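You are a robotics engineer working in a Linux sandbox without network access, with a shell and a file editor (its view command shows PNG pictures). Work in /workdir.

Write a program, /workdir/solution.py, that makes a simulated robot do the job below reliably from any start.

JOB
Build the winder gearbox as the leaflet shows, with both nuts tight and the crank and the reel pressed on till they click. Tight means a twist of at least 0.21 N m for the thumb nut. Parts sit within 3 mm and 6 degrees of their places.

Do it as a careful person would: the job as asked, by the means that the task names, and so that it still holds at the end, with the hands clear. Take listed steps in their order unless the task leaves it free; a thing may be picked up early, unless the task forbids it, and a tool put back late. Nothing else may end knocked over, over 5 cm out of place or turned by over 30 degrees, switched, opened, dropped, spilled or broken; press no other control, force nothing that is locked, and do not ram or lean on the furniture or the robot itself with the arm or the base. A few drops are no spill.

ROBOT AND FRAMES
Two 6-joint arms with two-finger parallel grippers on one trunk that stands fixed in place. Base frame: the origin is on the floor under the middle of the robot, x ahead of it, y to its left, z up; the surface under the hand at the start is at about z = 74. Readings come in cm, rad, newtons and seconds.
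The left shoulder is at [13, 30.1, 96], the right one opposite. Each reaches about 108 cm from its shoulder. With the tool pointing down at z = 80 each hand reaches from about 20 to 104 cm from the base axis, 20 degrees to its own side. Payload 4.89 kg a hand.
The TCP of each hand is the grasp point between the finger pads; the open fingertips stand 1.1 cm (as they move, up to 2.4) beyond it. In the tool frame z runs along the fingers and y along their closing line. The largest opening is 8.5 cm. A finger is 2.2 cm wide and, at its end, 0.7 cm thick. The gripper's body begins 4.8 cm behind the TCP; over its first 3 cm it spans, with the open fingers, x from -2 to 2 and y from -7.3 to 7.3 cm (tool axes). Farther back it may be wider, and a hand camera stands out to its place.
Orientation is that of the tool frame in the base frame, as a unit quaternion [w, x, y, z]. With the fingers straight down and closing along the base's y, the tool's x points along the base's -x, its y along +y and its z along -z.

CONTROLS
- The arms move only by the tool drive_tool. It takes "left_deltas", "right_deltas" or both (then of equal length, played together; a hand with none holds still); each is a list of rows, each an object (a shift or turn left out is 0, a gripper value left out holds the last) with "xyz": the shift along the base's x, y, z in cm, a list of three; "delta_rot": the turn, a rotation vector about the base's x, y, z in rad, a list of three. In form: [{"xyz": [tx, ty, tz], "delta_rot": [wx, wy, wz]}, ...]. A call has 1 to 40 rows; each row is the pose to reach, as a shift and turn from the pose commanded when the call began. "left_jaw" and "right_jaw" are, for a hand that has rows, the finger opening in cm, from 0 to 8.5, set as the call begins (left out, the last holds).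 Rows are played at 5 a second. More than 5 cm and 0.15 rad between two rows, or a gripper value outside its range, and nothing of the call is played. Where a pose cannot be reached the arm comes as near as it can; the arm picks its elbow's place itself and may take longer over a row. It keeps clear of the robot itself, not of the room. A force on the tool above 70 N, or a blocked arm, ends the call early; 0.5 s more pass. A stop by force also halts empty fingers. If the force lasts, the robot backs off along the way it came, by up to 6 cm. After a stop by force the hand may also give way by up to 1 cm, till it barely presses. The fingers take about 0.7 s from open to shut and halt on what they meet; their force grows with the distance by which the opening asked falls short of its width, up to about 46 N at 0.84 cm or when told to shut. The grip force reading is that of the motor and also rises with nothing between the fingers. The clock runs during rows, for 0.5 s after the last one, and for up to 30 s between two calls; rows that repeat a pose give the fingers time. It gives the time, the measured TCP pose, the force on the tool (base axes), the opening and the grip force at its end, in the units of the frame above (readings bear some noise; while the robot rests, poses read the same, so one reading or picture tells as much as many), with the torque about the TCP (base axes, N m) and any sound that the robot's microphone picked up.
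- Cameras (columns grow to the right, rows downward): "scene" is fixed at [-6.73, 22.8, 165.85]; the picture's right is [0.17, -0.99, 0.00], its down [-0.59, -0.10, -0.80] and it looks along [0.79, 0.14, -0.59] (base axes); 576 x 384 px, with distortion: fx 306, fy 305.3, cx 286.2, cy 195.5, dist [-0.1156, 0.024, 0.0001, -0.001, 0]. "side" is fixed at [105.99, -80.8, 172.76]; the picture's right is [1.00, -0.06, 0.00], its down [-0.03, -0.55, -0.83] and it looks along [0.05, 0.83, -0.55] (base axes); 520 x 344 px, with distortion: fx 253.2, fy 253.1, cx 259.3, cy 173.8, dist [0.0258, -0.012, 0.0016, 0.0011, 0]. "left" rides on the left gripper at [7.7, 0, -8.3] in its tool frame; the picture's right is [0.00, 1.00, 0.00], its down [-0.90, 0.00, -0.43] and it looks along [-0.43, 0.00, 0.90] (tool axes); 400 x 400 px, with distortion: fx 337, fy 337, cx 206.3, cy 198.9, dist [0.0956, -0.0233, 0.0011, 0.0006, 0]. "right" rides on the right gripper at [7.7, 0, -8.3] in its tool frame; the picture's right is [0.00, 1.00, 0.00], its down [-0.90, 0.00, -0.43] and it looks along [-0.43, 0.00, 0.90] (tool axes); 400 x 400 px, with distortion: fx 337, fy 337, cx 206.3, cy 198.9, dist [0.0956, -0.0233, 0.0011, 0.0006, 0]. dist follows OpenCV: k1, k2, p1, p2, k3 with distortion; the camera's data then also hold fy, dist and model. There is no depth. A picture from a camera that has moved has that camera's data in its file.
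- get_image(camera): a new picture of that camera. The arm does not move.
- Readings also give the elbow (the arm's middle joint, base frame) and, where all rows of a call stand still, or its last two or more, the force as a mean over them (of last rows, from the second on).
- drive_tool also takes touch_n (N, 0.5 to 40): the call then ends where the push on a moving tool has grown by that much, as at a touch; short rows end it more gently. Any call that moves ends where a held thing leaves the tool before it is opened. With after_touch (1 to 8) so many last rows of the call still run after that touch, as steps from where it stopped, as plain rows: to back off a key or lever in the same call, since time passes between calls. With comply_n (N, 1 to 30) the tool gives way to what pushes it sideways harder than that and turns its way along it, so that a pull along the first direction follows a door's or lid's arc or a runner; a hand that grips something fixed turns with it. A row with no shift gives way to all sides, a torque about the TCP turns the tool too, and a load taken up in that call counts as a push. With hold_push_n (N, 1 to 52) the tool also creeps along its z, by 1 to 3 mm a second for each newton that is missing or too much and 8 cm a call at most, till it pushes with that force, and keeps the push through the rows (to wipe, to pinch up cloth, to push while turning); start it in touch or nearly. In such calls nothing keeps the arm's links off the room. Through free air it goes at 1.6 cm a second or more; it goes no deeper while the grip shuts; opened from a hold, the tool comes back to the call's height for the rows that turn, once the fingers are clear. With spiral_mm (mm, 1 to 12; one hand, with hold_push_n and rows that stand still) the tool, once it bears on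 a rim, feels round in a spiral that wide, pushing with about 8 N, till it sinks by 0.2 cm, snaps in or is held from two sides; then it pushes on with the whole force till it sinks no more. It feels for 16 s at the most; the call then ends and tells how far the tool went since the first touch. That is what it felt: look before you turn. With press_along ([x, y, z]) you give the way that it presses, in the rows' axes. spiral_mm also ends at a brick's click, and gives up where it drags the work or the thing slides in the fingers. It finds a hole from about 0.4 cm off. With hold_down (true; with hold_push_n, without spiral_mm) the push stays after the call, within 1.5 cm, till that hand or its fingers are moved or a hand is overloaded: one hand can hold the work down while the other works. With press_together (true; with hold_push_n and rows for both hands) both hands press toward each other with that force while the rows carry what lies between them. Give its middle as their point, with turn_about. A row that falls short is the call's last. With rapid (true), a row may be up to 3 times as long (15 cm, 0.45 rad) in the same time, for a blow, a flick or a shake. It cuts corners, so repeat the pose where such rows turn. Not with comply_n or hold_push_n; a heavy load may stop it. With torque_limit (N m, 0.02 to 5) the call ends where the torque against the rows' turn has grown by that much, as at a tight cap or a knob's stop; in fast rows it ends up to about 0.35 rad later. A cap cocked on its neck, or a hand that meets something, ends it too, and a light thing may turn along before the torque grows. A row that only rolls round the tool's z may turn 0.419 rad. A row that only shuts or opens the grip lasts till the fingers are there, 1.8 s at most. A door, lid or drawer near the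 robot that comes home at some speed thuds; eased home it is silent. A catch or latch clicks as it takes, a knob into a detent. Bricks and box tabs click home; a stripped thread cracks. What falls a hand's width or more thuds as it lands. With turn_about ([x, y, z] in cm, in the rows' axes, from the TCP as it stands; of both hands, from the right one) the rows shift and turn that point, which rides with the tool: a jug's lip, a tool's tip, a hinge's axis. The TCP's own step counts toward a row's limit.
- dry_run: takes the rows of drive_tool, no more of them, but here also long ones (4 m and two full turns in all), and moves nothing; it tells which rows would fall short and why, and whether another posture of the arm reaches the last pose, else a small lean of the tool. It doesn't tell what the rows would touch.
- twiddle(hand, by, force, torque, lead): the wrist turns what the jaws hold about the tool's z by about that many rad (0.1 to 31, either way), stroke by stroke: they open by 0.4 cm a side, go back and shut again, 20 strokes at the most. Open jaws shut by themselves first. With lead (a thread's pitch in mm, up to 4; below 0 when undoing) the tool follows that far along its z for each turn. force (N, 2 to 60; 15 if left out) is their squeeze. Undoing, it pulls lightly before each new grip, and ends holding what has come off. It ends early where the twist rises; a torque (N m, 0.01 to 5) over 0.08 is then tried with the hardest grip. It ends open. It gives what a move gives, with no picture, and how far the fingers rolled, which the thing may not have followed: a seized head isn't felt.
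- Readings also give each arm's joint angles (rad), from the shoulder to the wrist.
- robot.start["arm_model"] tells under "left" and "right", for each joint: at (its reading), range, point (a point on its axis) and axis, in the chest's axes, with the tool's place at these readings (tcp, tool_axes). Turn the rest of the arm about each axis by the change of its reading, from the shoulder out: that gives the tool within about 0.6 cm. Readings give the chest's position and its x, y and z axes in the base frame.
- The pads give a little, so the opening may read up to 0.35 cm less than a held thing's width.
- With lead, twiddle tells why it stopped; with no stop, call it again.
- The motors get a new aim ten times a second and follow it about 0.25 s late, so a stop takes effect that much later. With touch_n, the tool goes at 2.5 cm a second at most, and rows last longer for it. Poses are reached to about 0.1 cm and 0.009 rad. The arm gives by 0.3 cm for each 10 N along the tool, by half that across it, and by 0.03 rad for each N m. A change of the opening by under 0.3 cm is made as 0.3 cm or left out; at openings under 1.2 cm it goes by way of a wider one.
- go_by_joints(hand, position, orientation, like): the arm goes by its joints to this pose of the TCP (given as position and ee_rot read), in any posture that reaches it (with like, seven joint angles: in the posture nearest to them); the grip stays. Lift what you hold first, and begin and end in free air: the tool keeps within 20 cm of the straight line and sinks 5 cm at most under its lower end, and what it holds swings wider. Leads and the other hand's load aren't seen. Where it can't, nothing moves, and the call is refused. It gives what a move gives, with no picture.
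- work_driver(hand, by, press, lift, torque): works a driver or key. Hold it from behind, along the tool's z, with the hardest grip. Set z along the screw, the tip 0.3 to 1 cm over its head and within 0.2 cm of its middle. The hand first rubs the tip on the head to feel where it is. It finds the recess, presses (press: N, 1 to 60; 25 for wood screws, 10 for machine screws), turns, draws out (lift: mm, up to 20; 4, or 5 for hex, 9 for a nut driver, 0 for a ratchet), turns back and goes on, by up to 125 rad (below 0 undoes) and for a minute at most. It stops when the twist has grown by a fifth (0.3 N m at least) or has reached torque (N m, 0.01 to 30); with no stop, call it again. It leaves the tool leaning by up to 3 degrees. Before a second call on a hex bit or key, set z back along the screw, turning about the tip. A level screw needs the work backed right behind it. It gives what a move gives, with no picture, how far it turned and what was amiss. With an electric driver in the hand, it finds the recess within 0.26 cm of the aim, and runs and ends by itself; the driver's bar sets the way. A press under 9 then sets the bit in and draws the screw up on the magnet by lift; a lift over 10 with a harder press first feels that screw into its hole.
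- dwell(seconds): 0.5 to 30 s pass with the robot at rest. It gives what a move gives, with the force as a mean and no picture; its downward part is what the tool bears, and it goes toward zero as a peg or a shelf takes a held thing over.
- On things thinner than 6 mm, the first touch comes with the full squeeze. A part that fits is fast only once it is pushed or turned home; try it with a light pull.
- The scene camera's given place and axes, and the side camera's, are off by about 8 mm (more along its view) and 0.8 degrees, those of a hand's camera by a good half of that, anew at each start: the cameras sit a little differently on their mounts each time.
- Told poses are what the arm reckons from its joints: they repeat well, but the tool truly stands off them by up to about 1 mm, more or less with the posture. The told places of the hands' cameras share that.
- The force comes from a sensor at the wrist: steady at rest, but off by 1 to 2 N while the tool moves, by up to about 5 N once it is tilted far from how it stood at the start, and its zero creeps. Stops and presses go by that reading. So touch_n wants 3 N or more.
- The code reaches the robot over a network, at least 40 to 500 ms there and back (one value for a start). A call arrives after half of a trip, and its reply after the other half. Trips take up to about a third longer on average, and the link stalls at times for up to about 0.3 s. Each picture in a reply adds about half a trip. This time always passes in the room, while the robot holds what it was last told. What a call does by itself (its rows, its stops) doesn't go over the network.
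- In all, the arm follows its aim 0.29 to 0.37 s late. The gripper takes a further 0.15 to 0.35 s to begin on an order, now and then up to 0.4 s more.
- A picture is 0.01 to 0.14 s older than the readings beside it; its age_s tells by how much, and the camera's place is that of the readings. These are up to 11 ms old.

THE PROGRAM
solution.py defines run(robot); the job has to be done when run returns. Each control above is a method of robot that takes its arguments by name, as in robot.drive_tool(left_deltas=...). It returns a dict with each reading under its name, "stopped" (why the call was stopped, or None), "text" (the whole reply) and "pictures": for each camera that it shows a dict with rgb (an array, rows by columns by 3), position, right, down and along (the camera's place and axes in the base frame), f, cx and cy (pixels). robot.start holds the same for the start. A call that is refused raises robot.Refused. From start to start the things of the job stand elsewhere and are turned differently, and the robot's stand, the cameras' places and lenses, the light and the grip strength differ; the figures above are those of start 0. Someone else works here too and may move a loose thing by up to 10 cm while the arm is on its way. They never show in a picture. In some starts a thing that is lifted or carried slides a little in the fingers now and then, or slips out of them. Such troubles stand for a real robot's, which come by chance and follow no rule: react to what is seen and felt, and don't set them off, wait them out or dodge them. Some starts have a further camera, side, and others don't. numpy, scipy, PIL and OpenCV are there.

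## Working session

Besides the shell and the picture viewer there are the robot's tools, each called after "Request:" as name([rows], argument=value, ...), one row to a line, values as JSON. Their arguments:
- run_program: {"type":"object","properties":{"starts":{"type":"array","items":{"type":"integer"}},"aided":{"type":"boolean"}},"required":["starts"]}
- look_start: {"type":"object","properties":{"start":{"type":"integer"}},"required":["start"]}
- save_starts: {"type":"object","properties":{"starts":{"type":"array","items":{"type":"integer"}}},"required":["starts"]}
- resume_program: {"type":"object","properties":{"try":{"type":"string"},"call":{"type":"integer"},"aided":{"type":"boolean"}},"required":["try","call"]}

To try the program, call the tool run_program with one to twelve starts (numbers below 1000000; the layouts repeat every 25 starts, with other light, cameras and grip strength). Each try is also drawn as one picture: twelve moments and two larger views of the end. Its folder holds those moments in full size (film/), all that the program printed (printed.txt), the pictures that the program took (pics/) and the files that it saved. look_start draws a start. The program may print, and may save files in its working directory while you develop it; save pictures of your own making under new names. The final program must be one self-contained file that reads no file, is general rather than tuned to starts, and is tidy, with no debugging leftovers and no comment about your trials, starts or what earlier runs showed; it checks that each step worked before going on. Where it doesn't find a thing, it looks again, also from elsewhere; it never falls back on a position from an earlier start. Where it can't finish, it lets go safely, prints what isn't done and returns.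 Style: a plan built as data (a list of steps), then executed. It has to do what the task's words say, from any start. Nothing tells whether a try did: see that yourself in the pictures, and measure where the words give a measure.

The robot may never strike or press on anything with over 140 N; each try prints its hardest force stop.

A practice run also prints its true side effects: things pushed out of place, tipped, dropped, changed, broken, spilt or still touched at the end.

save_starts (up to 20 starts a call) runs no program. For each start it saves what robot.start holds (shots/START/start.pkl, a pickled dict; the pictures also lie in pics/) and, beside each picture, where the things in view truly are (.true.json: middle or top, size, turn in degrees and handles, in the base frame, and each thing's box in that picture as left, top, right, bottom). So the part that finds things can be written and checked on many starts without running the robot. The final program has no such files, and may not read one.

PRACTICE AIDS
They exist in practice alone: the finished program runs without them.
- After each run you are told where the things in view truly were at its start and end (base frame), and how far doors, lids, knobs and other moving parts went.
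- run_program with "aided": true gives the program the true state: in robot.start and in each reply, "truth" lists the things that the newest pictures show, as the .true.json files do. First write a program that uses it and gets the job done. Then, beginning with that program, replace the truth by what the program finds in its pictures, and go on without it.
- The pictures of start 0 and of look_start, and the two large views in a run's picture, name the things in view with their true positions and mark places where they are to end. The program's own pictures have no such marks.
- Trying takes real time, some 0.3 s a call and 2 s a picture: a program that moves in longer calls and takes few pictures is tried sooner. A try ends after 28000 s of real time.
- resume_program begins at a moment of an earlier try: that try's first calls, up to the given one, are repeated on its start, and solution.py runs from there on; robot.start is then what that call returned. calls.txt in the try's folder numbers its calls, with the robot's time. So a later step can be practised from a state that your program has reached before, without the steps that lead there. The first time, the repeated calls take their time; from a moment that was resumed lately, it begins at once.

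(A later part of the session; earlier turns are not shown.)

```bash
cd /workdir; cat src/f_see.py
```

```text
# ---------------------------------------------------------------- finding parts in pictures

def ramp(values, zero, one):
    return np.clip((values - zero) / (one - zero), 0, 1)


def log_tones(view, hue=(-9, -9)):
    """Brightness, red against green and green against blue; a red that is cut off at the top counts as that of wood."""
    smooth = cv2.GaussianBlur(view.rgb, (0, 0), 0.6)
    red, green, blue = np.moveaxis(np.log(smooth + 6), -1, 0)
    red = red + ramp(smooth[..., 0], 243, 251) * np.maximum(green + hue[0] - red, 0)
    return np.dstack([(red + green + blue) / 3, red - green, green - blue]).astype(np.float32)


def wood_hue(views):
    """The board's hue in this camera, from the cast that it gives the grey plate."""
    spots = np.array([[x, y, PLATE_TOP] for x in range(-9, 10) for y in (-1.5, 1.5, 2.5)])
    samples = []
    for view in views:
        pixels = view.project(spots)
        samples += list(view.sample(log_tones(view), pixels)[view.within(pixels) & (pixels[:, 1] < 250)])
    return np.median(samples, 0)[1:] + [0.16, 0.26]


def add_colours(view, hue):
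    """Tells for each pixel how much it looks like each of the parts' colours, against the wood near it."""
    def spread(image, sigma):
        small = cv2.resize(image, None, fx=0.25, fy=0.25, interpolation=cv2.INTER_AREA)
        return cv2.resize(cv2.GaussianBlur(small, (0, 0), sigma / 4), tuple(view.size))

    tones = log_tones(view, hue)
    wood = np.zeros_like(tones) + np.float32([np.percentile(tones[..., 0], 75), *hue])
    for tolerance, sigma in (((0.9, 0.08, 0.14), 40), ((0.6, 0.07, 0.11), 14)):
        weight = np.float32(np.all(np.abs(tones - wood) < tolerance, -1))
        wood = (spread(tones * weight[..., None], sigma) + 0.01 * wood) / (spread(weight, sigma)[..., None] + 0.01)
    light, u, v = np.moveaxis(tones - wood, -1, 0)
    neutral = ramp(u + v, -0.07, -0.25) * ramp(u, -0.38, -0.26) * ramp(v, -0.55, -0.4)
    white = ramp(light, -0.65, -0.25)
    for surface, brightest in ((PLATE, -0.05), (RACK, 0.3)):
        near = surface.skin[view.within(view.project(surface.skin), -100)]
        on_metal = view.paint([near] if len(near) else [], 2)
        weight = np.float32(on_metal) * neutral
        for tolerance in (0.35, 0.2, 0.2):
            metal = np.minimum(spread(light * weight, 16) / (spread(weight, 16) + 0.001), brightest)
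            weight = np.float32(on_metal & (np.abs(light - metal) < tolerance)) * neutral
        white = np.where(on_metal, ramp(light - metal, 0.15, 0.35), white)
    view.colours = {
        "red": ramp(u, 0.12, 0.45) * ramp(v - 0.35 * u, 0.1, -0.05),
        "orange": ramp(u, 0.08, 0.28) * ramp(v - 0.35 * u, -0.08, 0.04),
        "yellow": ramp(v, 0.1, 0.36) * ramp(u, 0.32, 0.2) * ramp(u, -0.25, -0.12),
        "green": ramp(u, -0.1, -0.35) * ramp(v, -0.12, 0),
        "blue": ramp(v, -0.25, -0.45) * ramp(u, -0.12, -0.22),
        "teal": ramp(u, -0.2, -0.3) * ramp(v - 0.5 * u, -0.42, -0.3) * ramp(v, 0.1, 0),
        "white": neutral * white,
        "slate": neutral * ramp(light, 0.2, -0.05),
        "black": np.maximum(neutral * ramp(light, 0.1, -0.15), ramp(light, -0.6, -1.0) * ramp(np.abs(u), 0.35, 0.2)),
        "wood": ramp(np.abs(u), 0.13, 0.07) * ramp(np.abs(v), 0.22, 0.12) * ramp(light, -0.9, -0.6)}
    view.light, view.hidden = light.copy(), fingers_in(view, 2)


def round_kernel(width):
    return cv2.getStructuringElement(cv2.MORPH_ELLIPSE, (int(width) // 2 * 2 + 1,) * 2)


def shade(view, colour, gaps):
    """A colour's map with gaps of so many pixels closed; undecided where the fingers are."""
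    key = colour, int(gaps) // 2
    if key not in view.shades:
        image = np.where(view.hidden, 0, view.colours[colour]).astype(np.float32)
        view.shades[key] = np.where(view.hidden, 0.4, cv2.morphologyEx(image, cv2.MORPH_CLOSE, round_kernel(gaps)))
    return view.shades[key]


class Sketch:
    """How a part at some pose looks in a view: a small picture of its colours' numbers."""
    VAGUE = 9

    def __init__(self, view, kind, pose):
        self.view, self.kind, self.pose = view, kind, pose
        self.scale = view.scale(pose(kind.middle))
        self.eye, self.is_plugged = pose.local(view.camera.p), False
        by_face = kind.face and abs(pose.axis[2]) > 0.85
        self.colours = [kind.face, *kind.colours[1:]] if by_face else kind.colours
        pieces = []
        for solid in sorted(kind.solids, key=lambda s: s.half[2] - abs(s.middle[2] - self.eye[2])):
            number = 1 + kind.colours.index(solid.colour)
            if by_face or (kind.shiny and abs(pose.axis[2]) > 0.6):
                pieces += [(solid.cloud, self.VAGUE)] * (not kind.is_slim)
                pieces.append((solid.head if self.eye[2] > 0 else solid.foot, number))
            elif kind.shiny:
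                pieces += [(solid.cloud, self.VAGUE), (solid.cloud * [*(1 - 0.085 / solid.half[:2]), 1], number)]
            else:
                pieces.append((solid.cloud, number))
        for shaft in SHAFTS if kind.bores[1] and pose.axis[2] > 0.98 else ():
            tip = shaft.head[0, 2] - pose.p[2]
            if shaft.distance(pose.p) < -0.1 and tip > kind.height:
                pieces.append((disc(0.42, kind.height, tip).cloud, self.VAGUE))
                self.is_plugged = True
        self.pieces = [(cloud, view.project(pose(cloud)), number) for cloud, number in pieces]
        pixels = np.vstack([piece[1] for piece in self.pieces])
        self.band = max(2, round(0.3 * self.scale))
        self.corner = np.int32(np.floor(pixels.min(0))) - self.band - 2
        self.numbers = np.zeros(np.int32(pixels.max(0) - self.corner + self.band + 3)[::-1], np.uint8)
        for _, pixels, number in self.pieces:
            self.fill(self.numbers, pixels, number)

    def fill(self, image, pixels, number):
        cv2.fillConvexPoly(image, cv2.convexHull(np.int32((pixels - self.corner) * 16)), number, shift=4)

    def mouth(self, count=24):
        """The rim of the bore, if the camera looks into it."""
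        above = self.eye[2] > self.kind.middle[2]
        centre, radius = above * self.kind.height * Z, self.kind.bores[int(above)]
        if not radius or self.is_plugged or unit(self.eye - centre)[2] * (1 if above else -1) < 0.3:
            return None
        return Edges.circle(centre, radius, np.linspace(0, 2 * np.pi, count, endpoint=False), BRIGHTER)

    def likeness(self, reach):
        """How well the picture matches the sketch for each shift of up to `reach` pixels: 1 at best."""
        def compare(image, inside, around):
            size = np.array(self.numbers.shape[::-1]) + 2 * reach
            window = cv2.getRectSubPix(image, tuple(size), tuple(self.corner - reach + (size - 1) / 2))
            return cv2.matchTemplate(window, np.float32(inside - around / max(around.sum(), 1)), cv2.TM_CCORR)

        def beside(mask, width):
            return cv2.dilate(np.uint8(mask), round_kernel(2 * width)) > mask

        bore, mouth = np.zeros_like(self.numbers), self.mouth()
        if mouth is not None:
            self.fill(bore, self.view.project(self.pose(mouth.points)), 1)
        numbers, around = np.where(bore, self.VAGUE, self.numbers), beside(self.numbers > 0, self.band)
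        area = max(np.sum((numbers > 0) & (numbers < self.VAGUE)), 1)
        total = sum(compare(shade(self.view, colour, self.kind.gaps * self.scale), (numbers == number) / area,
                            around if number == 1 else 0 * around)
                    for number, colour in enumerate(self.colours, 1))
        if mouth is None:
            return total
        darker = -compare(self.view.light, bore / bore.sum(), beside(bore > 0, 0.7 * self.band))
        return 0.75 * total + 0.25 * np.minimum(darker / 0.55, 0.9)

    def outline(self, number):
        """The edges where the colour with this number ends."""
        def number_at(pixels):
            columns, rows = np.int32(pixels - self.corner + 0.5).T
            return self.numbers[rows, columns]

        parts = []
        for cloud, pixels, _ in (piece for piece in self.pieces if piece[2] == number):
            hull = cv2.convexHull(np.float32(pixels), returnPoints=False)[:, 0]
            hull = np.append(hull, hull[0])
            length = np.r_[0, np.cumsum(np.linalg.norm(np.diff(pixels[hull], axis=0), axis=1))]
            stations = np.arange(1, length[-1], max(2.0, length[-1] / 60))
            index = np.searchsorted(length, stations) - 1
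            a, b = hull[index], hull[index + 1]
            share = ((stations - length[index]) / np.diff(length)[index])[:, None]
            points, spots = cloud[a] + share * (cloud[b] - cloud[a]), pixels[a] + share * (pixels[b] - pixels[a])
            normal = unit((pixels[b] - pixels[a])[:, ::-1] * [1, -1])
            normal *= np.sign(((spots - pixels.mean(0)) * normal).sum(1, keepdims=True))
            edges = Edges(points, unit(cloud[b] - cloud[a]), unit(points - cloud.mean(0)),
                          np.tile([-1.0, 0, 0], (len(points), 1)))
            parts.append(edges[(number_at(spots - 1.2 * normal) == number) & (number_at(spots + 2 * normal) != number)])
        return Edges.join(parts)

    def matches(self, reach):
        view, found = self.view, []
        for number, colour in enumerate(self.colours, 1):
            image = 100 * shade(view, colour, self.kind.gaps * self.scale)[..., None].repeat(3, -1)
            found.append(Match(view, unhidden(view, self.outline(number), self.pose, view.hidden), self.pose, reach, image))
        if self.mouth() is not None:
            found.append(Match(view, unhidden(view, self.mouth(), self.pose, view.hidden), self.pose, reach))
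        for x, radius in self.kind.holes:
            rim = Edges.circle([x, 0, self.kind.height], radius, np.linspace(0, 2 * np.pi, 16, endpoint=False))
            found.append(Match(view, unhidden(view, rim, self.pose, view.hidden), self.pose, reach))
        return found


def nudged(kind, pose, step):
    return pose.turned(step[3:], pose(kind.middle)).shifted(step[:3])


def refine(views, kind, pose, freedom, reaches=(0.4, 0.25, 0.15, 0.1)):
    """Fits a pose to the edges in the views.  Each row of `freedom` is a shift and turn that it may well be off by."""
    start, values = pose, np.zeros(len(freedom))
    for reach in reaches:
        sketches = [Sketch(view, kind, pose) for view in views]
        matches = [match for sketch in sketches for match in sketch.matches(max(reach * sketch.scale, 1.5))]
        weights = np.concatenate([match.weight for match in matches])

        def misses(v):
            moved = nudged(kind, start, v @ freedom)
            return np.concatenate([match.misses(moved) for match in matches])

        now = misses(values)
        slopes = np.column_stack([(misses(values + 0.01 * e) - now) / 0.01 for e in np.eye(len(values))])
        step = np.zeros(len(values))
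        for _ in range(4):
            trust = 0.3 * weights / (1 + ((now + slopes @ step) / max(reach * sketches[0].scale / 3, 0.6)) ** 2)
            step = -np.linalg.solve(slopes.T * trust @ slopes + np.eye(len(values)), slopes.T * trust @ now + values)
        values = values + step
        pose = nudged(kind, start, values @ freedom)
    return pose


def rating(views, kind, pose):
    """How well the views bear out the part at this pose: near 1 if they do, near 0 if not."""
    marks = []
    for view in views:
        sketch = Sketch(view, kind, pose)
        matches = sketch.matches(1.5)
        support = sum(match.support(pose) for match in matches) / (sum(match.count for match in matches) + 3)
        marks.append(0.7 * sketch.likeness(0)[0, 0] + 0.3 * support)
    return float(np.mean(marks))


ANYHOW = np.diag([0.4, 0.4, 0.3, 0.3, 0.3, 0.3])
LEVEL = ANYHOW[[0, 1, 5]]


def guesses(views, kind, pixel, span, ground):
    """For each stance, the pose near this pixel of the first view that matches all the views best."""
    first, found = views[0], []
    ray = first.on_plane([pixel], np.arange(9, TABLE - 0.1, -0.25)[:, None])
    floor = max(ray[np.argmax(ground.gap(ray, 1.9) < 0.2), 2], 0)
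    anchor = first.on_plane([pixel], floor + 1)[0]
    for R in kind.stances():
        likeness = Sketch(first, kind, Pose(anchor - R @ kind.middle, R)).likeness(span)
        _, best, _, shift = cv2.minMaxLoc(likeness)
        found.append((best, R, first.project(anchor) + shift - span))
    found.sort(key=lambda guess: -guess[0])
    upright = max((guess for guess in found if guess[1][2, 2] > 0.99), key=lambda guess: guess[0])
    heights, rated = np.arange(max(floor - 4, TABLE), floor + 5, 0.2), []
    for best, R, spot in [upright] + [guess for guess in found[:25] if guess is not upright]:
        middles = first.on_plane([spot], heights[:, None])
        marks = np.full(len(middles), best)
        for view in views[1:]:
            middle = first.on_plane([spot], anchor[2])[0]
            reach = int(3 * view.scale(middle))
            likeness = Sketch(view, kind, Pose(middle - R @ kind.middle, R)).likeness(reach)
            marks += view.sample(likeness, view.project(middles) - view.project(middle) + reach)
        gap = ground.gap(middles[:, None] + (kind.skin[::3] - kind.middle) @ R.T).min(1)
        marks = marks / len(views) - 0.08 * np.abs(gap)
        rated.append((marks.max(), Pose(middles[marks.argmax()] - R @ kind.middle, R)))
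    return rated


def unrest(kind, pose, ground):
    """A penalty for a pose in which the part would hang in the air, stick in the ground or fall over."""
    skin = pose(kind.skin)
    gaps = ground.gap(skin)
    feet = cv2.convexHull(np.float32(skin[gaps < gaps.min() + 0.35, :2]))
    overhang = -cv2.pointPolygonTest(feet, pose(kind.balance)[:2].tolist(), True)
    is_askew = kind.reversible and 1e-6 < abs(pose.axis[2]) < 0.09
    return float(0.08 * max(abs(gaps.min()) - 0.15, 0) + 0.1 * ramp(overhang, 0.3, 0.8) + 0.07 * is_askew
                 + kind.topples(pose.tilt))


def judge(views, kind, pose, is_level, ground):
    """The part as the views show it near this pose: level on the ground, upright or on its side, or else lying anyhow."""
    if is_level and kind.reversible and abs(pose.axis[2]) < 0.7:
        R = turn(heading(pose.axis) * Z) @ turn(np.pi / 2 * Y)
        pose = Pose(pose(kind.middle) - R @ kind.middle, R)
        under = ground.under(pose(np.linspace(0, kind.height * Z, 7)) + Z)
        pose.p[2] = np.median(under) + kind.solids[0].half[0]
    elif is_level:
        pose = Pose(pose.p, turn(heading(pose.R[:, 0]) * Z))
        under = ground.under(pose(kind.feet) + 1.3 * Z)
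        hub = ground.under(pose((kind.bores[0] + 0.13) * level(np.arange(0, 6.2, np.pi / 3))) + 1.3 * Z)
        pose.p[2] = np.max(under) if kind is COVER else max(np.percentile(under, 50, method="higher"), hub.min())
    pose = refine(views, kind, pose, LEVEL if is_level else ANYHOW)
    if kind.reversible and pose.axis[2] < 0:
        pose = Thing(kind, pose).flipped().pose
    score = rating(views, kind, pose) + (0.1 if kind is COVER else 0.05) * is_level - unrest(kind, pose, ground)
    for hole in RACK_HOLES:
        if kind is AXLE and pose.tilt < 0.01 and np.linalg.norm(pose.p - hole) < 0.4:
            pose = Pose(hole)
    return Thing(kind, pose, score)


def recognise(views, kind, pixel, span, ground, least=0.35):
    """The part of this kind that the views show within `span` pixels of this pixel of the first, if any."""
    rated = guesses(views, kind, pixel, span, ground)
    things, tried = [judge(views, kind, rated[0][1], True, ground)] if rated[0][0] > least else [], []
    for mark, pose in sorted(rated, key=lambda guess: -guess[0]):
        apart = [np.linalg.norm(rotvec(other.R.T @ pose.R)) if not kind.is_round else
                 np.linalg.norm(other.axis - pose.axis) for other in tried]
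        if mark > least and len(tried) < 5 and min(apart, default=1) > 0.3:
            tried.append(pose)
            things.append(judge(views, kind, pose, False, ground))
            if kind.reversible and things[-1].pose.axis[2] < 0.35:
                things.append(judge(views, kind, things[-1].pose, True, ground))
    return max(things, key=lambda thing: thing.score, default=None)


def recognise_cover(views, pixels, ground):
    """The cover, from the patch of its colour in the first view."""
    poses = []
    for height in (0.3, 1.5, 3.0, 4.5, 6.0, 7.5):
        centre, size, angle = cv2.minAreaRect(np.float32(views[0].on_plane(pixels, height)[:, :2]))
        R = turn(np.radians(angle + 90 * (size[1] > size[0])) * Z)
        poses += [Pose([*centre, height - 0.3], R @ turn(roll * X)) for roll in (0, -0.45, 0.45, -0.9, 0.9)]
    poses.sort(key=lambda pose: unrest(COVER, pose, ground)
               - np.mean([Sketch(view, COVER, pose).likeness(6).max() for view in views]))
    things = []
    for pose in poses[:4]:
        pose = refine(views, COVER, pose, 2 * ANYHOW, (1.0, 0.7, 0.5))
        things += [judge(views, COVER, pose, is_level, ground) for is_level in (True, False)]
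    return max(things, key=lambda thing: thing.score)


def crank_angle(view, hub):
    """The heading of the arm of the crank that stands at this place."""
    poses = [Pose(hub, turn(angle * Z)) for angle in np.arange(-np.pi, np.pi, 0.15)]
    best = max(poses, key=lambda pose: Sketch(view, CRANK, pose).likeness(3).max())
    return heading(refine([view], CRANK, best, LEVEL).R[:, 0])


def slide(view, kind, pose):
    """How far from this pose the picture shows the part between the fingers, and how surely it shows it there."""
    across, closing, along = view.tool.R.T
    freedom = np.array([[*(0.3 * across), 0, 0, 0], [*(0.05 * closing), 0, 0, 0], [*(0.3 * along), 0, 0, 0],
                        [0, 0, 0, *(0.15 * closing)]])
    fitted, ends = refine([view], kind, pose, freedom), [0 * Z, kind.height * Z]
    return np.linalg.norm(fitted(ends) - pose(ends), axis=1).max(), rating([view], kind, fitted)


def has_slid(view, kind, pose):
    shift, mark = slide(view, kind, pose)
    return shift > (0.5 if kind is CRANK else 0.33) or mark < (0.22 if kind is SHORT_SPACER else 0.45)


ZONE = Solid((-46, 46), (-16, 27), (-5, 10))       # where loose parts may lie
INLAND = Solid((-44, 44), (-13, 24), (-5, 10))     # where neither the floor nor the leaflet is behind them
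GREYS = (None, "white", "black", "teal")            # colours that a picture does not tell well apart


def shown(view, points):
    """Whether the view shows nearly all of these points."""
    pixels = view.project(points)
    return np.mean(view.within(pixels) & (view.sample(np.float32(view.hidden), pixels) < 0.5)) > 0.85


def mask_of(view, pixels):
    mask = np.zeros(view.size[::-1], bool)
    mask[pixels[:, 1], pixels[:, 0]] = True
    return mask


def spot_things(views, kinds, known, ground, near, least, on_top=False):
    """The parts of these kinds that the first view shows besides the known things, fitted to all the views.

    With `on_top` they are looked for on the plate, the rack and the cover too.
    """
    first, things = views[0], []
    scale = first.scale(first.on_plane([first.centre], 0)[0])
    for colour in dict.fromkeys(kind.colours[0] for kind in kinds):
        alike = GREYS if colour in GREYS else (colour,)
        taken = [thing.pose(solid.cloud) for thing in known for solid in thing.kind.solids if solid.colour in alike
                 and not (on_top and solid in (PLATE, RACK, *COVER.solids))]
        mask = np.uint8((first.colours[colour] > 0.5) & ~first.hidden)
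        if colour == "teal":
            mask = cv2.morphologyEx(mask, cv2.MORPH_CLOSE, round_kernel(scale))
        else:
            mask &= ~first.paint(taken, 3)
        if colour == "white":
            cover = np.uint8(first.paint([thing.pose(COVER.skin) for thing in known if thing.kind is COVER]))
            mask &= 1 - cv2.morphologyEx(cover, cv2.MORPH_GRADIENT, round_kernel(0.5 * scale))
        grain = 0.9 if colour == "black" else 0.25 if kinds == [AXLE] else 0
        mask = cv2.morphologyEx(mask, cv2.MORPH_OPEN, round_kernel(grain * scale)) > 0
        waiting = list(blobs(mask))
        while waiting:
            pixels = waiting.pop()
            spot = first.on_plane([pixels.mean(0)], 0.5)[0]
            area, extent = len(pixels) / first.scale(spot) ** 2, np.ptp(pixels, axis=0).max() / first.scale(spot)
            if colour in GREYS[:3] and extent > 8:
                inland = INLAND.distance(first.on_plane(pixels, 0)) < 0
                if not inland.all():
                    waiting += blobs(mask_of(first, pixels[inland]))
                    continue
            if ZONE.distance(spot) > 0 or (near is not None and np.linalg.norm((spot - near[0])[:2]) > near[1]):
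                continue
            found = []
            for kind in kinds:
                size = 0.7 if kind.is_slim else kind.radius
                if kind.colours[0] == colour and 0.13 * size ** 2 < area and 0.6 * size < extent < 4 * kind.radius + 1:
                    span = int(first.scale(spot) * max(0.4 * extent, (0.9 if kind.is_slim else 0.6) * kind.radius))
                    found.append(recognise_cover(views, pixels, ground) if kind is COVER else
                                 recognise(views, kind, pixels.mean(0), span, ground))
            best = max(filter(None, found), key=lambda thing: thing.score, default=None)
            if best and best.score > least:
                things += [best] if best.kind is COVER or shown(first, best.pose(best.kind.cloud)) else []
                rest = mask_of(first, pixels) & ~first.paint(best.clouds(), 3)
                waiting += [blob for blob in blobs(rest) if len(blob) < 0.8 * len(pixels)]
    return things


def spot_clutter(views, known):
    """Boxes round whatever else stands about: patches of the table that no view shows as bare wood."""
    xs, ys = np.arange(-56, 56, 0.5), np.arange(-13, 26, 0.5)
    cells = np.dstack([*np.meshgrid(xs, ys), np.zeros((len(ys), len(xs)))])
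    cells[..., 2] = np.where(BOARD.distance(cells) > 0, TABLE, 0)
    seen, bare = np.zeros((2, len(ys), len(xs)), bool)
    for view in views:
        pixels = view.project(cells)
        covered = view.hidden | view.paint([cloud for thing in known for cloud in thing.clouds()], 5)
        shown = view.within(pixels) & (view.sample(np.float32(covered), pixels) < 0.1)
        seen |= shown
        bare |= shown & (view.sample(view.colours["wood"], pixels) > 0.5)
    clutter = []
    for patch in blobs(cv2.morphologyEx(np.uint8(seen & ~bare), cv2.MORPH_OPEN, np.ones((3, 3), np.uint8))):
        centre, size, angle = cv2.minAreaRect(np.float32(cells[patch[:, 1], patch[:, 0], :2]))
        x, y = np.array(size) / 2 + 0.4
        box = Solid((-x, x), (-y, y), (TABLE, min(1 + 1.2 * min(x, y), 7.0)))
        clutter.append(Thing(Kind("clutter", [box]), Pose([*centre, 0], turn(np.radians(angle) * Z))))
    return clutter
```

```bash
cd /workdir; cat src/g_grasp.py src/h_bench.py
```

```text
# ---------------------------------------------------------------- room for the hand, and grips

def mirrored(rows):
    return np.array([[sx * x, sy * y, z] for x, y, z in rows for sx in (-1, 1) for sy in (-1, 1)])


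def finger_points(jaw):
    """Points on the fingers in the tool frame, the corners of the tips first."""
    y, tip = jaw / 2, finger_tip(jaw)
    return mirrored([(1.1, y, tip), (1.1, y + 0.7, tip), (0.4, y, tip), (0.4, y + 0.7, tip)]
                    + [(1.1, y + out, tip - back) for back in (0.6, 1.3, 2.2, 3.2) for out in (0, 0.7)]
                    + [(0.8, y + 1.35, tip - 1.2), (0.9, y + 1.6, tip - 2.3), (0.9, y + 1.6, tip - 3.5)])


def body_points(jaw):
    """Points on the knuckles, the gripper's body, the camera and the wrist in the tool frame."""
    y, tip = jaw / 2, finger_tip(jaw)
    ring = level(np.linspace(0, 2 * np.pi, 12, endpoint=False))
    return np.vstack([mirrored([(1.8, y + 1.4, tip - 4.0), (1.8, 0.8 * y + 3.1, tip - 4.3), (1.8, 5 + 0.5 * y, -4),
                                (1.8, 6.3 + 0.25 * y, -6.5), (1.8, 1.2, -4.8), (1.8, 3.5, -4.8)]),
                      [[x, side, z] for x, z in ((-5.3, -6.6), (-5.7, -10), (6.5, -8), (9, -8.2), (10, -11))
                       for side in (-2.2, 0, 2.2)],
                      3.8 * ring - 7.8 * Z, 4.5 * ring - 13 * Z, 6 * ring - 18 * Z, 7 * ring - 25 * Z])


def carried(p, R, points):
    """These points of the tool frame at each of the tool's poses."""
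    return p[..., None, :] + np.einsum("...ij,nj->...ni", R, points)


class Terrain:
    """The height of everything on the bench, with its outline widened by each of three margins."""
    CORNER, CELL, SHAPE = np.array([-65.0, -35.0]), 0.125, (720, 1040)
    TIGHT, LOOSE, WIDE = 0.15, 0.55, 1.3

    def __init__(self, things):
        clouds = sorted([BOARD.cloud] + [cloud for thing in things for cloud in thing.clouds()], key=lambda c: c[:, 2].max())
        ys = self.CORNER[1] + self.CELL * np.arange(self.SHAPE[0])
        back = np.clip(2.4 * (ys - 26), TABLE, 30)        # the leaflet and the partition behind the board
        self.maps = {}
        for margin in (self.TIGHT, self.LOOSE, self.WIDE):
            heights = np.full(self.SHAPE, TABLE, np.float32)
            for cloud in clouds:
                hull = cv2.convexHull(np.int32((cloud[:, :2] - self.CORNER) / self.CELL + 0.5))
                cv2.fillConvexPoly(heights, hull, cloud[:, 2].max())
                cv2.polylines(heights, [hull], True, cloud[:, 2].max(), int(2 * margin / self.CELL))
            self.maps[margin] = np.maximum(heights, back[:, None])

    def above(self, points, margin):
        """How high the lowest of each set of points stands over what is under it."""
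        cells = np.int32((points[..., :2] - self.CORNER) / self.CELL + 0.5)
        rows, columns = np.clip(cells[..., 1], 0, self.SHAPE[0] - 1), np.clip(cells[..., 0], 0, self.SHAPE[1] - 1)
        return (points[..., 2] - self.maps[margin][rows, columns]).min(-1)

    def room(self, p, R, jaws, margin):
        """The hand's least height over everything, at each pose of the tool."""
        fingers = np.vstack([finger_points(jaw) for jaw in jaws])
        return np.minimum(self.above(carried(p, R, fingers), margin),
                          self.above(carried(p, R, body_points(max(jaws))), self.WIDE) - 0.3)


@dataclass
class Grip:
    kind: Kind
    tool: Pose          # the tool in the part's frame
    width: float
    opening: float      # the opening before the part is taken and after it is let go
    up: np.ndarray      # what is up in the part's frame when it is put down as nearly upright as can be
    is_true: bool       # the part sits truly enough in the fingers to be put in
    is_rough: bool = False      # the part will shift as the fingers close

    @property
    def load(self):
        """Points on the part in the tool frame."""
        return self.tool.local(self.kind.skin[::2])

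    @property
    def upright(self):
        """The part's axes over the plate: the fingers close along y, with the camera toward +x."""
        spin = heading(np.cross(Z, self.tool.R[:, 1]))
        return np.eye(3) if self.kind is CRANK else turn(-spin * Z)


ROUGH = 11.0        # the least cost of a rough grip


def band_grips(band, pitch, turns):
    """The tool's places and axes in the part's frame that take this band at this pitch, and what each costs."""
    R = tool_axes(0.0, pitch * Y)
    tips = np.array([[u, 0, v] for u in np.arange(-1.8, 1.81, 0.15 if abs(pitch) < 0.4 else 0.1)
                     for v in np.arange(band.foot - 1.6, band.head + 1.2, 0.1 if abs(pitch) < 0.4 else 0.2)])
    line = np.array([[[u, 0, v] for v in np.linspace(band.foot, band.head, 12)] for u in (-band.spread, band.spread)])
    on_pad = (line[None] - tips[:, None, None]) @ R
    depth = np.minimum(1.1 - np.abs(on_pad[..., 0]), np.minimum(-on_pad[..., 2], on_pad[..., 2] + 3.3))
    length = band.head - band.foot
    contact = np.clip(depth / 0.25, 0, 1).min(1).mean(1) * length
    hold = np.minimum(contact / min(length, 1.0), 1)
    cost = (3 * (1 - hold) - 0.3 * np.minimum(contact, 2) + 0.5 * np.abs(on_pad[..., 0].mean((1, 2)))
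            - 0.03 * tips[:, 2] + 0.7 * abs(pitch) + band.cost)
    p = tips - finger_tip(band.width) * R[:, 2]
    good = (hold > 0.2) & (carried(p, R, finger_points(band.width)[:8])[..., 2].min(-1) >= band.floor)
    spins = Rotation.from_rotvec(turns[:, None] * Z).as_matrix()
    return (band.frame((p[good] @ spins.transpose(0, 2, 1)).reshape(-1, 3)),
            np.repeat(band.frame.R @ spins @ R, good.sum(), 0), np.tile(cost[good], len(turns)))


def likely_grips(thing, band, pitch, terrain, arm):
    """Rows of cost, place, axes, up and trueness for the best grips of this band and pitch within the arm's reach."""
    kind, pose = thing.kind, thing.pose
    resting = np.clip(pitch, *np.radians((-70, 50) if kind.is_slim else (-60, 48)))     # the steepest over a flat top
    if kind.is_slim and resting != pitch:
        resting = pitch - np.sign(pitch) * np.pi / 2        # it can only be laid down again
    turns = np.linspace(0, 2 * np.pi, 24 if band.is_round else 2, endpoint=False)
    if band.is_round and not thing.is_flat:
        turns = turns + heading(Z @ pose.R)
    p, R, cost = band_grips(band, pitch, turns)
    where, axes = pose(p), pose.R @ R
    able = axes[:, 2, 2] < -0.45
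    able[able] = arm.reaches(where[able], axes[able])
    corners = finger_points(band.width)[:8]
    able[able] = terrain.above(carried(where[able], axes[able], corners), terrain.TIGHT) > kind.clearance
    if not able.any():
        return []
    p, R, cost, where, axes = (column[able] for column in (p, R, cost, where, axes))
    lean = 1 + axes[:, 2, 2]
    cost += 0.3 * lean + 2.4 * lean ** 2 + np.abs(axes[:, 2, 1]) + 0.06 * np.abs(arm.posture(where, axes)[1])
    true = np.full(len(p), thing.is_flat and abs(pitch) <= kind.slant + 0.01)
    if kind is CRANK:
        true &= (band is kind.bands[0]) & (np.abs(R[:, 1, 1]) > 0.99)
    up = np.sin(resting) * -R[:, :, 0] - np.cos(resting) * R[:, :, 2]
    drop = (up @ kind.cloud.T).min(1) - np.einsum("nki,ni->nk", carried(p, R, corners), up).min(1)
    cost += ~true * (2.5 + 3 * np.maximum(drop, 0) + 4 * abs(resting - pitch))
    return [(cost[i], p[i], R[i], up[i], true[i]) for i in np.argsort(cost)[:1000]]


def free_grips(thing, width, rows, terrain):
    """Those of the grips whose way in is free of the part itself and of its neighbours, each with its cost."""
    cost, p, R, up, true = map(np.array, zip(*rows))
    way = np.stack([p - back * R[:, :, 2] for back in (0, 1.2, 2.4, 3.6)])
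    where, axes = thing.pose(way), thing.pose.R @ R
    closing = thing.kind.distance(carried(p, R, finger_points(width + 0.6))).min(1)
    found = []
    for spare, penalty in ((1.8, 0.0), (0.9, 0.4)):
        opening = min(width + spare, 8.5)
        hand = np.vstack([finger_points(opening), body_points(opening)[:24]])
        own = thing.kind.distance(carried(way, R, hand)).min((0, 2))
        tight, loose = (terrain.room(where, axes, (width, opening), margin).min(0)
                        for margin in (terrain.TIGHT, terrain.LOOSE))
        total = cost + penalty + 5 * np.maximum(0.2 - tight, 0) + 0.5 * (loose < 0.1) + 2 * np.maximum(0.45 - own, 0)
        found += [(total[i], Grip(thing.kind, Pose(p[i], R[i]), width, opening, up[i], true[i]))
                  for i in np.nonzero((own > 0.2) & (closing > 0.2) & (tight > thing.kind.clearance))[0]]
    return found


def rough_grips(thing, terrain, arm):
    """Grips, with their costs, that pinch the part anyhow, to lay it down where there is more room."""
    kind, pose, rows = thing.kind, thing.pose, {}
    body = kind.middle if kind.is_round else kind.solids[0].middle
    for lean in [0 * X] + [angle * level(a) for angle in (0.3, 0.6) for a in np.arange(0, 6.2, np.pi / 4)]:
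        for axes in (tool_axes(spin, lean) for spin in np.arange(0, 6.2, np.pi / 8)):
            R = pose.R.T @ axes
            skin = (kind.skin - body) @ R
            for aside in (0, -0.6, 0.6):
                width = np.ceil(8 * np.abs(skin[np.abs(skin[:, 0] - aside) < 1.1, 1]).max(initial=0.3)) / 4
                for depth in (1.0, 0.7, 0.45, 0.25, 0.05):
                    p = body + R @ [aside, 0, depth - finger_tip(min(width, 7))]
                    cost = ROUGH + np.linalg.norm(lean) + 0.5 * width + 2 * (1 - depth) + abs(aside) + abs(axes[2, 1])
                    if width < 7 and arm.reaches(pose(p), axes):
                        rows.setdefault(width, []).append((cost, p, R, Z @ pose.R, False))
    return [(cost, replace(grip, is_rough=True))
            for width in rows for cost, grip in free_grips(thing, width, rows[width], terrain)]


def choose_grip(thing, terrain, arm, surcharge):
    """The part, named from the end that is to be on top, and its cheapest grip."""
    best = (np.inf, None, None)

    def consider(way_up, grips):
        nonlocal best
        for cost, grip in sorted(grips, key=lambda row: row[0]):
            if cost < best[0]:
                best = min(best, (cost + surcharge(way_up, grip), way_up, grip), key=lambda row: row[0])

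    for way_up in [thing, thing.flipped()] if thing.kind.reversible and thing.pose.tilt > 0.5 else [thing]:
        for band in thing.kind.bands:
            tilt = (way_up.pose @ band.frame).tilt
            rows = sorted((row for pitch in np.radians(np.arange(-180, 180, 10)) if abs(abs(pitch) - tilt) < 1.1
                           for row in likely_grips(way_up, band, pitch, terrain, arm)), key=lambda row: row[0])
            while rows and rows[0][0] < best[0]:
                consider(way_up, free_grips(way_up, band.width, rows[:300], terrain))
                rows = rows[300:]
    if best[0] > ROUGH:
        consider(thing, rough_grips(thing, terrain, arm))
    if best[2] is None:
        raise Trouble(f"the fingers cannot get at the {thing.kind.name}")
    return best[1:]


# ---------------------------------------------------------------- what stands where

def weeded(things):
    """Of things that claim the same place, only the best."""
    kept = []
    for thing in sorted(things, key=lambda thing: -thing.score):
        if all(np.linalg.norm((thing.middle - other.middle)[:2]) > 1.0
               and min(other.distance(thing.middle), thing.distance(other.middle)) > 0.3 for other in kept):
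            kept.append(thing)
    return kept


class Bench:
    """The things on the bench, as the pictures have shown them."""

    def __init__(self):
        self.fitted, self.clutter = [], []
        self.loose = [Thing(AXLE, Pose(hole)) for hole in RACK_HOLES] + [Thing(COVER, Pose(COVER_REST))]
        self.strays = set()      # the kinds of which a part has gone astray and may lie anywhere

    def terrain(self, without=None):
        return Terrain([thing for thing in [FIXTURES] + self.fitted + self.clutter + self.loose if thing is not without])

    def ground(self, kind):
        return Ground(self.fitted + [thing for thing in self.loose if thing.kind is COVER and kind is not COVER])

    def count(self, kind):
        return sum(thing.kind is kind and thing.score > SURE for thing in self.loose)

    def forget(self, thing):
        self.loose = [other for other in self.loose if other is not thing]

    def notice(self, views, kinds, spot=None, radius=np.inf):
        """Brings the loose parts within `radius` of the spot up to date with these views."""
        near = None if spot is None else (spot, radius)
        racked = [thing for thing in self.loose if thing.is_racked]
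        in_sight = [thing for thing in self.loose if thing not in racked
                    and (thing.kind is not COVER or len(views) > 1 or COVER in self.strays)
                    and (spot is None or np.linalg.norm((thing.middle - spot)[:2]) < radius)
                    and all(shown(view, thing.pose(thing.kind.skin)) for view in views)]
        again = [judge(views, thing.kind, thing.pose, thing.is_level, self.ground(thing.kind)) for thing in in_sight]
        kept = [thing for thing in self.loose if thing not in in_sight] + [thing for thing in again if thing.score > MAYBE]
        known = [FIXTURES] + self.fitted + racked + [thing for thing in kept if thing.kind is COVER]
        scattered = [kind for kind in kinds if kind not in (AXLE, COVER, *self.strays)]
        found = spot_things(views, scattered, known, self.ground(None), near, MAYBE)
        for kind in kinds:
            if kind in self.strays:
                found += spot_things(views, [kind], known, self.ground(kind), near, MAYBE + 0.08, on_top=True)
        self.loose = weeded(kept + found)
```

```bash
cd /workdir; sed -n 1,260p src/i_build.py
```

```text
# ---------------------------------------------------------------- the work

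@dataclass(eq=False)
class Step:
    """Something to be done, by the builder's method `action`, with a part on the plate's middle line."""
    action: str
    kind: Kind
    x: float
    seat: float                 # the height of the part's underside when it has been lowered
    entry: float = None         # and when it meets its hole or shaft
    slack: float = 0.15         # how far above its seat it may be let go

    def __str__(self):
        return f"{self.action.replace('_', ' ')} the {self.kind.name} at x = {self.x:+.1f} cm"

    def tool(self, grip, height):
        """The tool's pose with the part's underside at this height."""
        return Pose([self.x, 0, height], grip.upright) @ grip.tool


SCOUTING = ((0, 0, 0), (0, -0.35, 0), (0.4, 0, 0), (-0.4, 0, 0), (0, 0.3, 0))      # leans of the hand
PLATE_VIEWS = ((-1.57, 0.0, 30, 8.5), (-1.57, 0.35, 26, 2.0), (0.0, -0.26, 25, 4.0), (1.57, 0.0, 25, 8.5))
SURVEY = ((-32, -4), (-32, 10), (-11, 16), (-11, -4), (11, -4), (11, 16), (31, 14), (31, -4))
# Rounds of a search: the camera's spin in a new survey, the rating worth a closer look, and the rating to be reached.
SEARCHES = ((None, 0.64, SURE), (0.0, MAYBE, SURE), (0.8, MAYBE, 0.6), (-0.8, MAYBE, 0.55))
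TIGHT, THREAD, THREAD_ANGLE = 0.3, 1.25, 37.5       # a nut's twist in N m, its pitch in mm, and its way down


def find_kit(robot):
    """Looks for the plate with both hands; gives the arm on its side, steered in the kit's frame."""
    arms = sorted((Arm(robot, hand) for hand in ("left", "right")), key=lambda arm: -abs(arm.aim.p[1]))
    for arm in arms:
        start, side = arm.aim, -arm.sign
        arm.go(start.shifted(max(106 - start.p[2], 0) * Z), Pose([45, 35 * side, 106], DOWN), settle=2)
    for lean in SCOUTING:
        for arm in arms:
            arm.go(Pose(arm.aim.p, turn(lean) @ DOWN), settle=2)
            marks = spot_marks(arm.look(), 77.0)
            if marks:
                arm = min(arms, key=lambda arm: np.linalg.norm(arm.hub - marks[0]))
                arm.frame = kit_frame(*marks)
                return arm
    raise Failure("the base plate is nowhere to be seen")


class Builder:
    ATTEMPTS = 10

    def __init__(self, arm, plan):
        self.arm, self.bench = arm, Bench()
        self.unplaced = [step for step in plan if step.entry]
        self.hue = self.grip = None
        self.mislaid = None     # the part that is to be looked for if the hand turns out to be empty
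        self.tried = []         # the tool's poses at the grips made in this step
        self.alarms = 0         # how often a picture has shown in this step that the part has moved

    # ---- moving

    def move(self, *goals, **options):
        """Moves through free air."""
        stopped = self.arm.go(*goals, **options)
        if stopped:
            raise Trouble(f"a move was cut short ({stopped.split(';')[0]})")

    def room(self, terrain, poses):
        """The least height of the hand and its load over everything, at these poses."""
        p, R = np.array([pose.p for pose in poses]), np.array([pose.R for pose in poses])
        room = terrain.room(p, R, (self.arm.jaw,) if self.grip else (1.0, 4.5, 8.5), terrain.WIDE).min()
        return min(room, terrain.above(carried(p, R, self.grip.load), terrain.WIDE).min() - 0.7) if self.grip else room

    def raised(self, pose, height=-np.inf):
        """The pose at this height or above, drawn in toward the shoulder until the arm reaches it."""
        pose = pose.shifted(max(height - pose.p[2], 0) * Z)
        inward = level(heading(self.arm.hub - pose.p))
        while self.arm.posture(pose.p, pose.R)[0] < 0.5:
            pose = pose.shifted(0.2 * inward)
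        return pose

    def travel(self, goal, jaw=None):
        """Goes up, across and down to the goal, no higher than is needed."""
        terrain, start = self.bench.terrain(), self.arm.aim
        for height in np.arange(min(start.p[2], goal.p[2], 35), 36, 1.0):
            over_start, over_goal = self.raised(start, height), self.raised(goal, height)
            if self.room(terrain, [over_start] + self.arm.path(over_start, over_goal, 1.0)) > 1.0:
                break
        if over_start.p[2] > start.p[2] + 0.1:
            self.move(over_start, settle=0)
        self.move(over_goal, over_goal, goal, jaw=jaw, settle=2)
        if not self.arm.is_at(goal):
            raise Trouble("the arm fell short of its goal")

    def backed_off(self, tool, jaw, least):
        """The nearest pose back along the fingers at which the hand is above everything."""
        terrain = self.bench.terrain()
        for back in np.arange(least, 9, 0.5):
            pose = tool.shifted(-back * tool.axis)
            if terrain.room(pose.p, pose.R, (jaw,), terrain.LOOSE) > 0.6:
                break
        return self.raised(pose)

    def withdraw(self):
        """Draws the open fingers back."""
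        arm = self.arm
        self.move(self.raised(arm.aim.shifted(-arm.aim.axis)), step=0.5, settle=0)
        self.move(self.backed_off(arm.aim, arm.jaw, 2.0), step=1.5)

    # ---- looking

    def look(self):
        view = self.arm.look()
        add_colours(view, self.hue)
        return view

    def view(self, target, distance, pixel=(206, 160), spin=0.0):
        """Takes a picture that shows the target at this pixel, from as near this distance and as plumb as can be."""
        arm, terrain = self.arm, self.bench.terrain()
        outward = level(heading(target - arm.hub))
        ray = arm.mount.R @ unit([(pixel[0] - 206) / 337, (pixel[1] - 199) / 337, 1])
        ways = [(farther, lean) for farther in range(0, 14, 2) for lean in np.radians(np.arange(-35, 50, 5))]
        for farther, lean in sorted(ways, key=lambda way: way[0] + 25 * way[1] ** 2):
            R = tool_axes(heading(-outward) + spin, lean * np.cross(outward, Z))
            pose = Pose(target - R @ (arm.mount.p + (distance + farther) * ray), R)
            if arm.reaches(pose.p, R, 1.5) and self.room(terrain, [pose]) > 2:
                self.travel(pose, 8.5)
                return self.look()
        return None

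    def measure_kit(self):
        """Finds the kit's frame and the camera's mount exactly."""
        arm, views, offset = self.arm, [], np.zeros(3)
        for spin, pitch, distance, jaw in PLATE_VIEWS:
            R = tool_axes(spin) @ turn(-pitch * Y)
            self.move(Pose(PLATE_TOP * Z - R @ (MOUNT.p + distance * MOUNT.axis), R), jaw=jaw, settle=2)
            views.append(arm.look())
            offset += arm.bias @ arm.told.R / len(PLATE_VIEWS)
        if np.linalg.norm(offset) > 0.14:       # the readings put this camera off the usual place
            arm.told_mount = arm.told_mount.shifted(offset)
            for view in views:
                view.tool_in_base = view.tool_in_base @ Pose(-offset)
        frame, mount, quality = calibrate(views, arm.frame, arm.told_mount)
        if quality < 0.65:
            raise Trouble("the base plate could not be measured")
        arm.frame, arm.mount, self.hue = frame, mount, wood_hue(views)

    @property
    def kinds(self):
        """The kinds to look out for: of the parts still to be fitted, and of the last one fitted."""
        return list(dict.fromkeys([step.kind for step in self.unplaced] + [thing.kind for thing in self.bench.fitted[-1:]]))

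    def surplus(self, kind):
        """How many more loose parts of this kind are in sight than are still to be fitted."""
        return self.bench.count(kind) - sum(step.kind is kind for step in self.unplaced)

    def survey(self, spin=0.0):
        """Looks over the whole board and its surroundings."""
        views = list(filter(None, (self.view(np.array([x, y, 0.0]), 33, spin=spin) for x, y in SURVEY)))
        for view in views:
            self.bench.notice([view], self.kinds)
        self.bench.clutter = spot_clutter(views, [FIXTURES] + self.bench.fitted + self.bench.loose)

    def look_round(self, thing):
        """Looks over the surroundings of the place where a part has gone missing."""
        self.bench.strays.add(thing.kind)
        view = self.view(thing.middle * [1, 1, 0], 33)
        if view:
            self.bench.notice([view], self.kinds, thing.middle, 16.0)

    def search(self, thing, surplus):
        """Looks for a missing part round its place, and then all over, unless this surplus of its kind is in sight."""
        self.look_round(thing)
        if self.surplus(thing.kind) < surplus:
            self.survey()

    def inspect(self, thing, spin, sure):
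        """Looks at a part from near by, from two sides; gives it, if it is there, and the views."""
        distance, apart = (34, 30) if thing.kind is COVER else (20, 100)
        views = [self.view(thing.middle, distance, (206 + side * apart, 170), spin) for side in (-1, 1)]
        if not all(views):
            return None, []
        self.bench.notice(views, self.kinds, thing.middle, 5.0)
        found = [other for other in self.bench.loose if other.kind is thing.kind and other.score > sure
                 and np.linalg.norm(other.middle - thing.middle) < 1.5]
        return (found[0] if found else None), views

    def find(self, kind):
        """A loose part of this kind, freshly seen, and the views that show it.  One that is in the way comes first."""
        def promise(thing):
            return min(thing.score, 0.75) + 0.2 * (PLATE.distance(thing.middle * [1, 1, 0]) < 2)

        for spin, worth, sure in SEARCHES:
            if spin is not None:
                self.bench.strays.add(kind)
                self.survey(spin)
            doubted = []
            for _ in range(6):
                rest = [thing for thing in self.bench.loose if thing.kind is kind and promise(thing) > worth
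                        and all(np.linalg.norm(thing.middle - spot) > 1.5 for spot in doubted)]
                if not rest:
                    break
                likely = max(rest, key=lambda thing: promise(thing) - 0.001 * np.linalg.norm(thing.middle - self.arm.aim.p))
                thing, views = (likely, []) if likely.is_racked else self.inspect(likely, spin or 0.0, sure)
                if thing:
                    return thing, views
                doubted.append(likely.middle)
                if likely.score > SURE:
                    self.look_round(likely)
        raise Failure(f"no {kind.name} is to be seen")

    def alarm(self, message):
        """Acts on what a picture seems to show, unless pictures keep crying wolf."""
        self.alarms += 1
        if self.alarms <= 3:
            raise Trouble(message)

    # ---- handling

    @property
    def is_holding(self):
        return self.grip is not None and self.arm.jaw > 0.3

    @property
    def held(self):
        """The part in the fingers, where the grip puts it."""
        return Thing(self.grip.kind, self.arm.pose @ self.grip.tool.inverse())

    def pick(self, step):
        """Takes a part for this step."""
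        arm = self.arm
        seen, views = self.find(step.kind)

        def surcharge(thing, grip):
            tool, places = thing.pose @ grip.tool, [step.tool(grip, height) for height in (step.seat, step.entry + 2)]
            if grip.is_true and not all(arm.reaches(place.p, place.R) for place in places):
                return np.inf
            return sum(2 * np.exp(-np.linalg.norm(rotvec(tool.R @ tried.R.T)) / 0.6)
                       for tried in self.tried if np.linalg.norm(tool.p - tried.p) < 3)

        thing, grip = choose_grip(seen, self.bench.terrain(seen), arm, surcharge)
        self.mislaid = seen
        self.tried.append(thing.pose @ grip.tool)
        self.travel(self.backed_off(thing.pose @ grip.tool, grip.opening, 3.0), grip.opening)
        view = self.look()
        if views:
            if rating([view], thing.kind, refine([view], thing.kind, thing.pose, LEVEL)) < MAYBE - 0.1:
                self.alarm(f"the {thing.kind.name} is no longer where it was")
            elif thing.is_level:
                thing.pose = refine([view], thing.kind, thing.pose, LEVEL)
            else:
                thing.pose = refine(views + [view], thing.kind, thing.pose, ANYHOW / 2)
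        tool = thing.pose @ grip.tool
        self.move(self.raised(tool.shifted(-3 * tool.axis)), settle=0)
        arm.go(tool, step=0.5, touch_n=6)
        if np.linalg.norm(arm.pose.p - tool.p) > 0.3:
            raise Trouble(f"the fingers did not get down to the {thing.kind.name}")
        arm.set_jaw(0)
        if not (arm.jaw > 0.4 if grip.is_rough else -0.4 < arm.jaw - grip.width < 0.2):
            raise Trouble(f"the fingers closed to {arm.jaw:.2f} cm, which is not the {thing.kind.name}")
        self.bench.forget(seen)
        self.grip = replace(grip, tool=thing.pose.inverse() @ arm.pose, width=arm.jaw)
        self.move(self.raised(arm.aim, arm.aim.p[2] + 1.5), step=0.5, settle=0)
```

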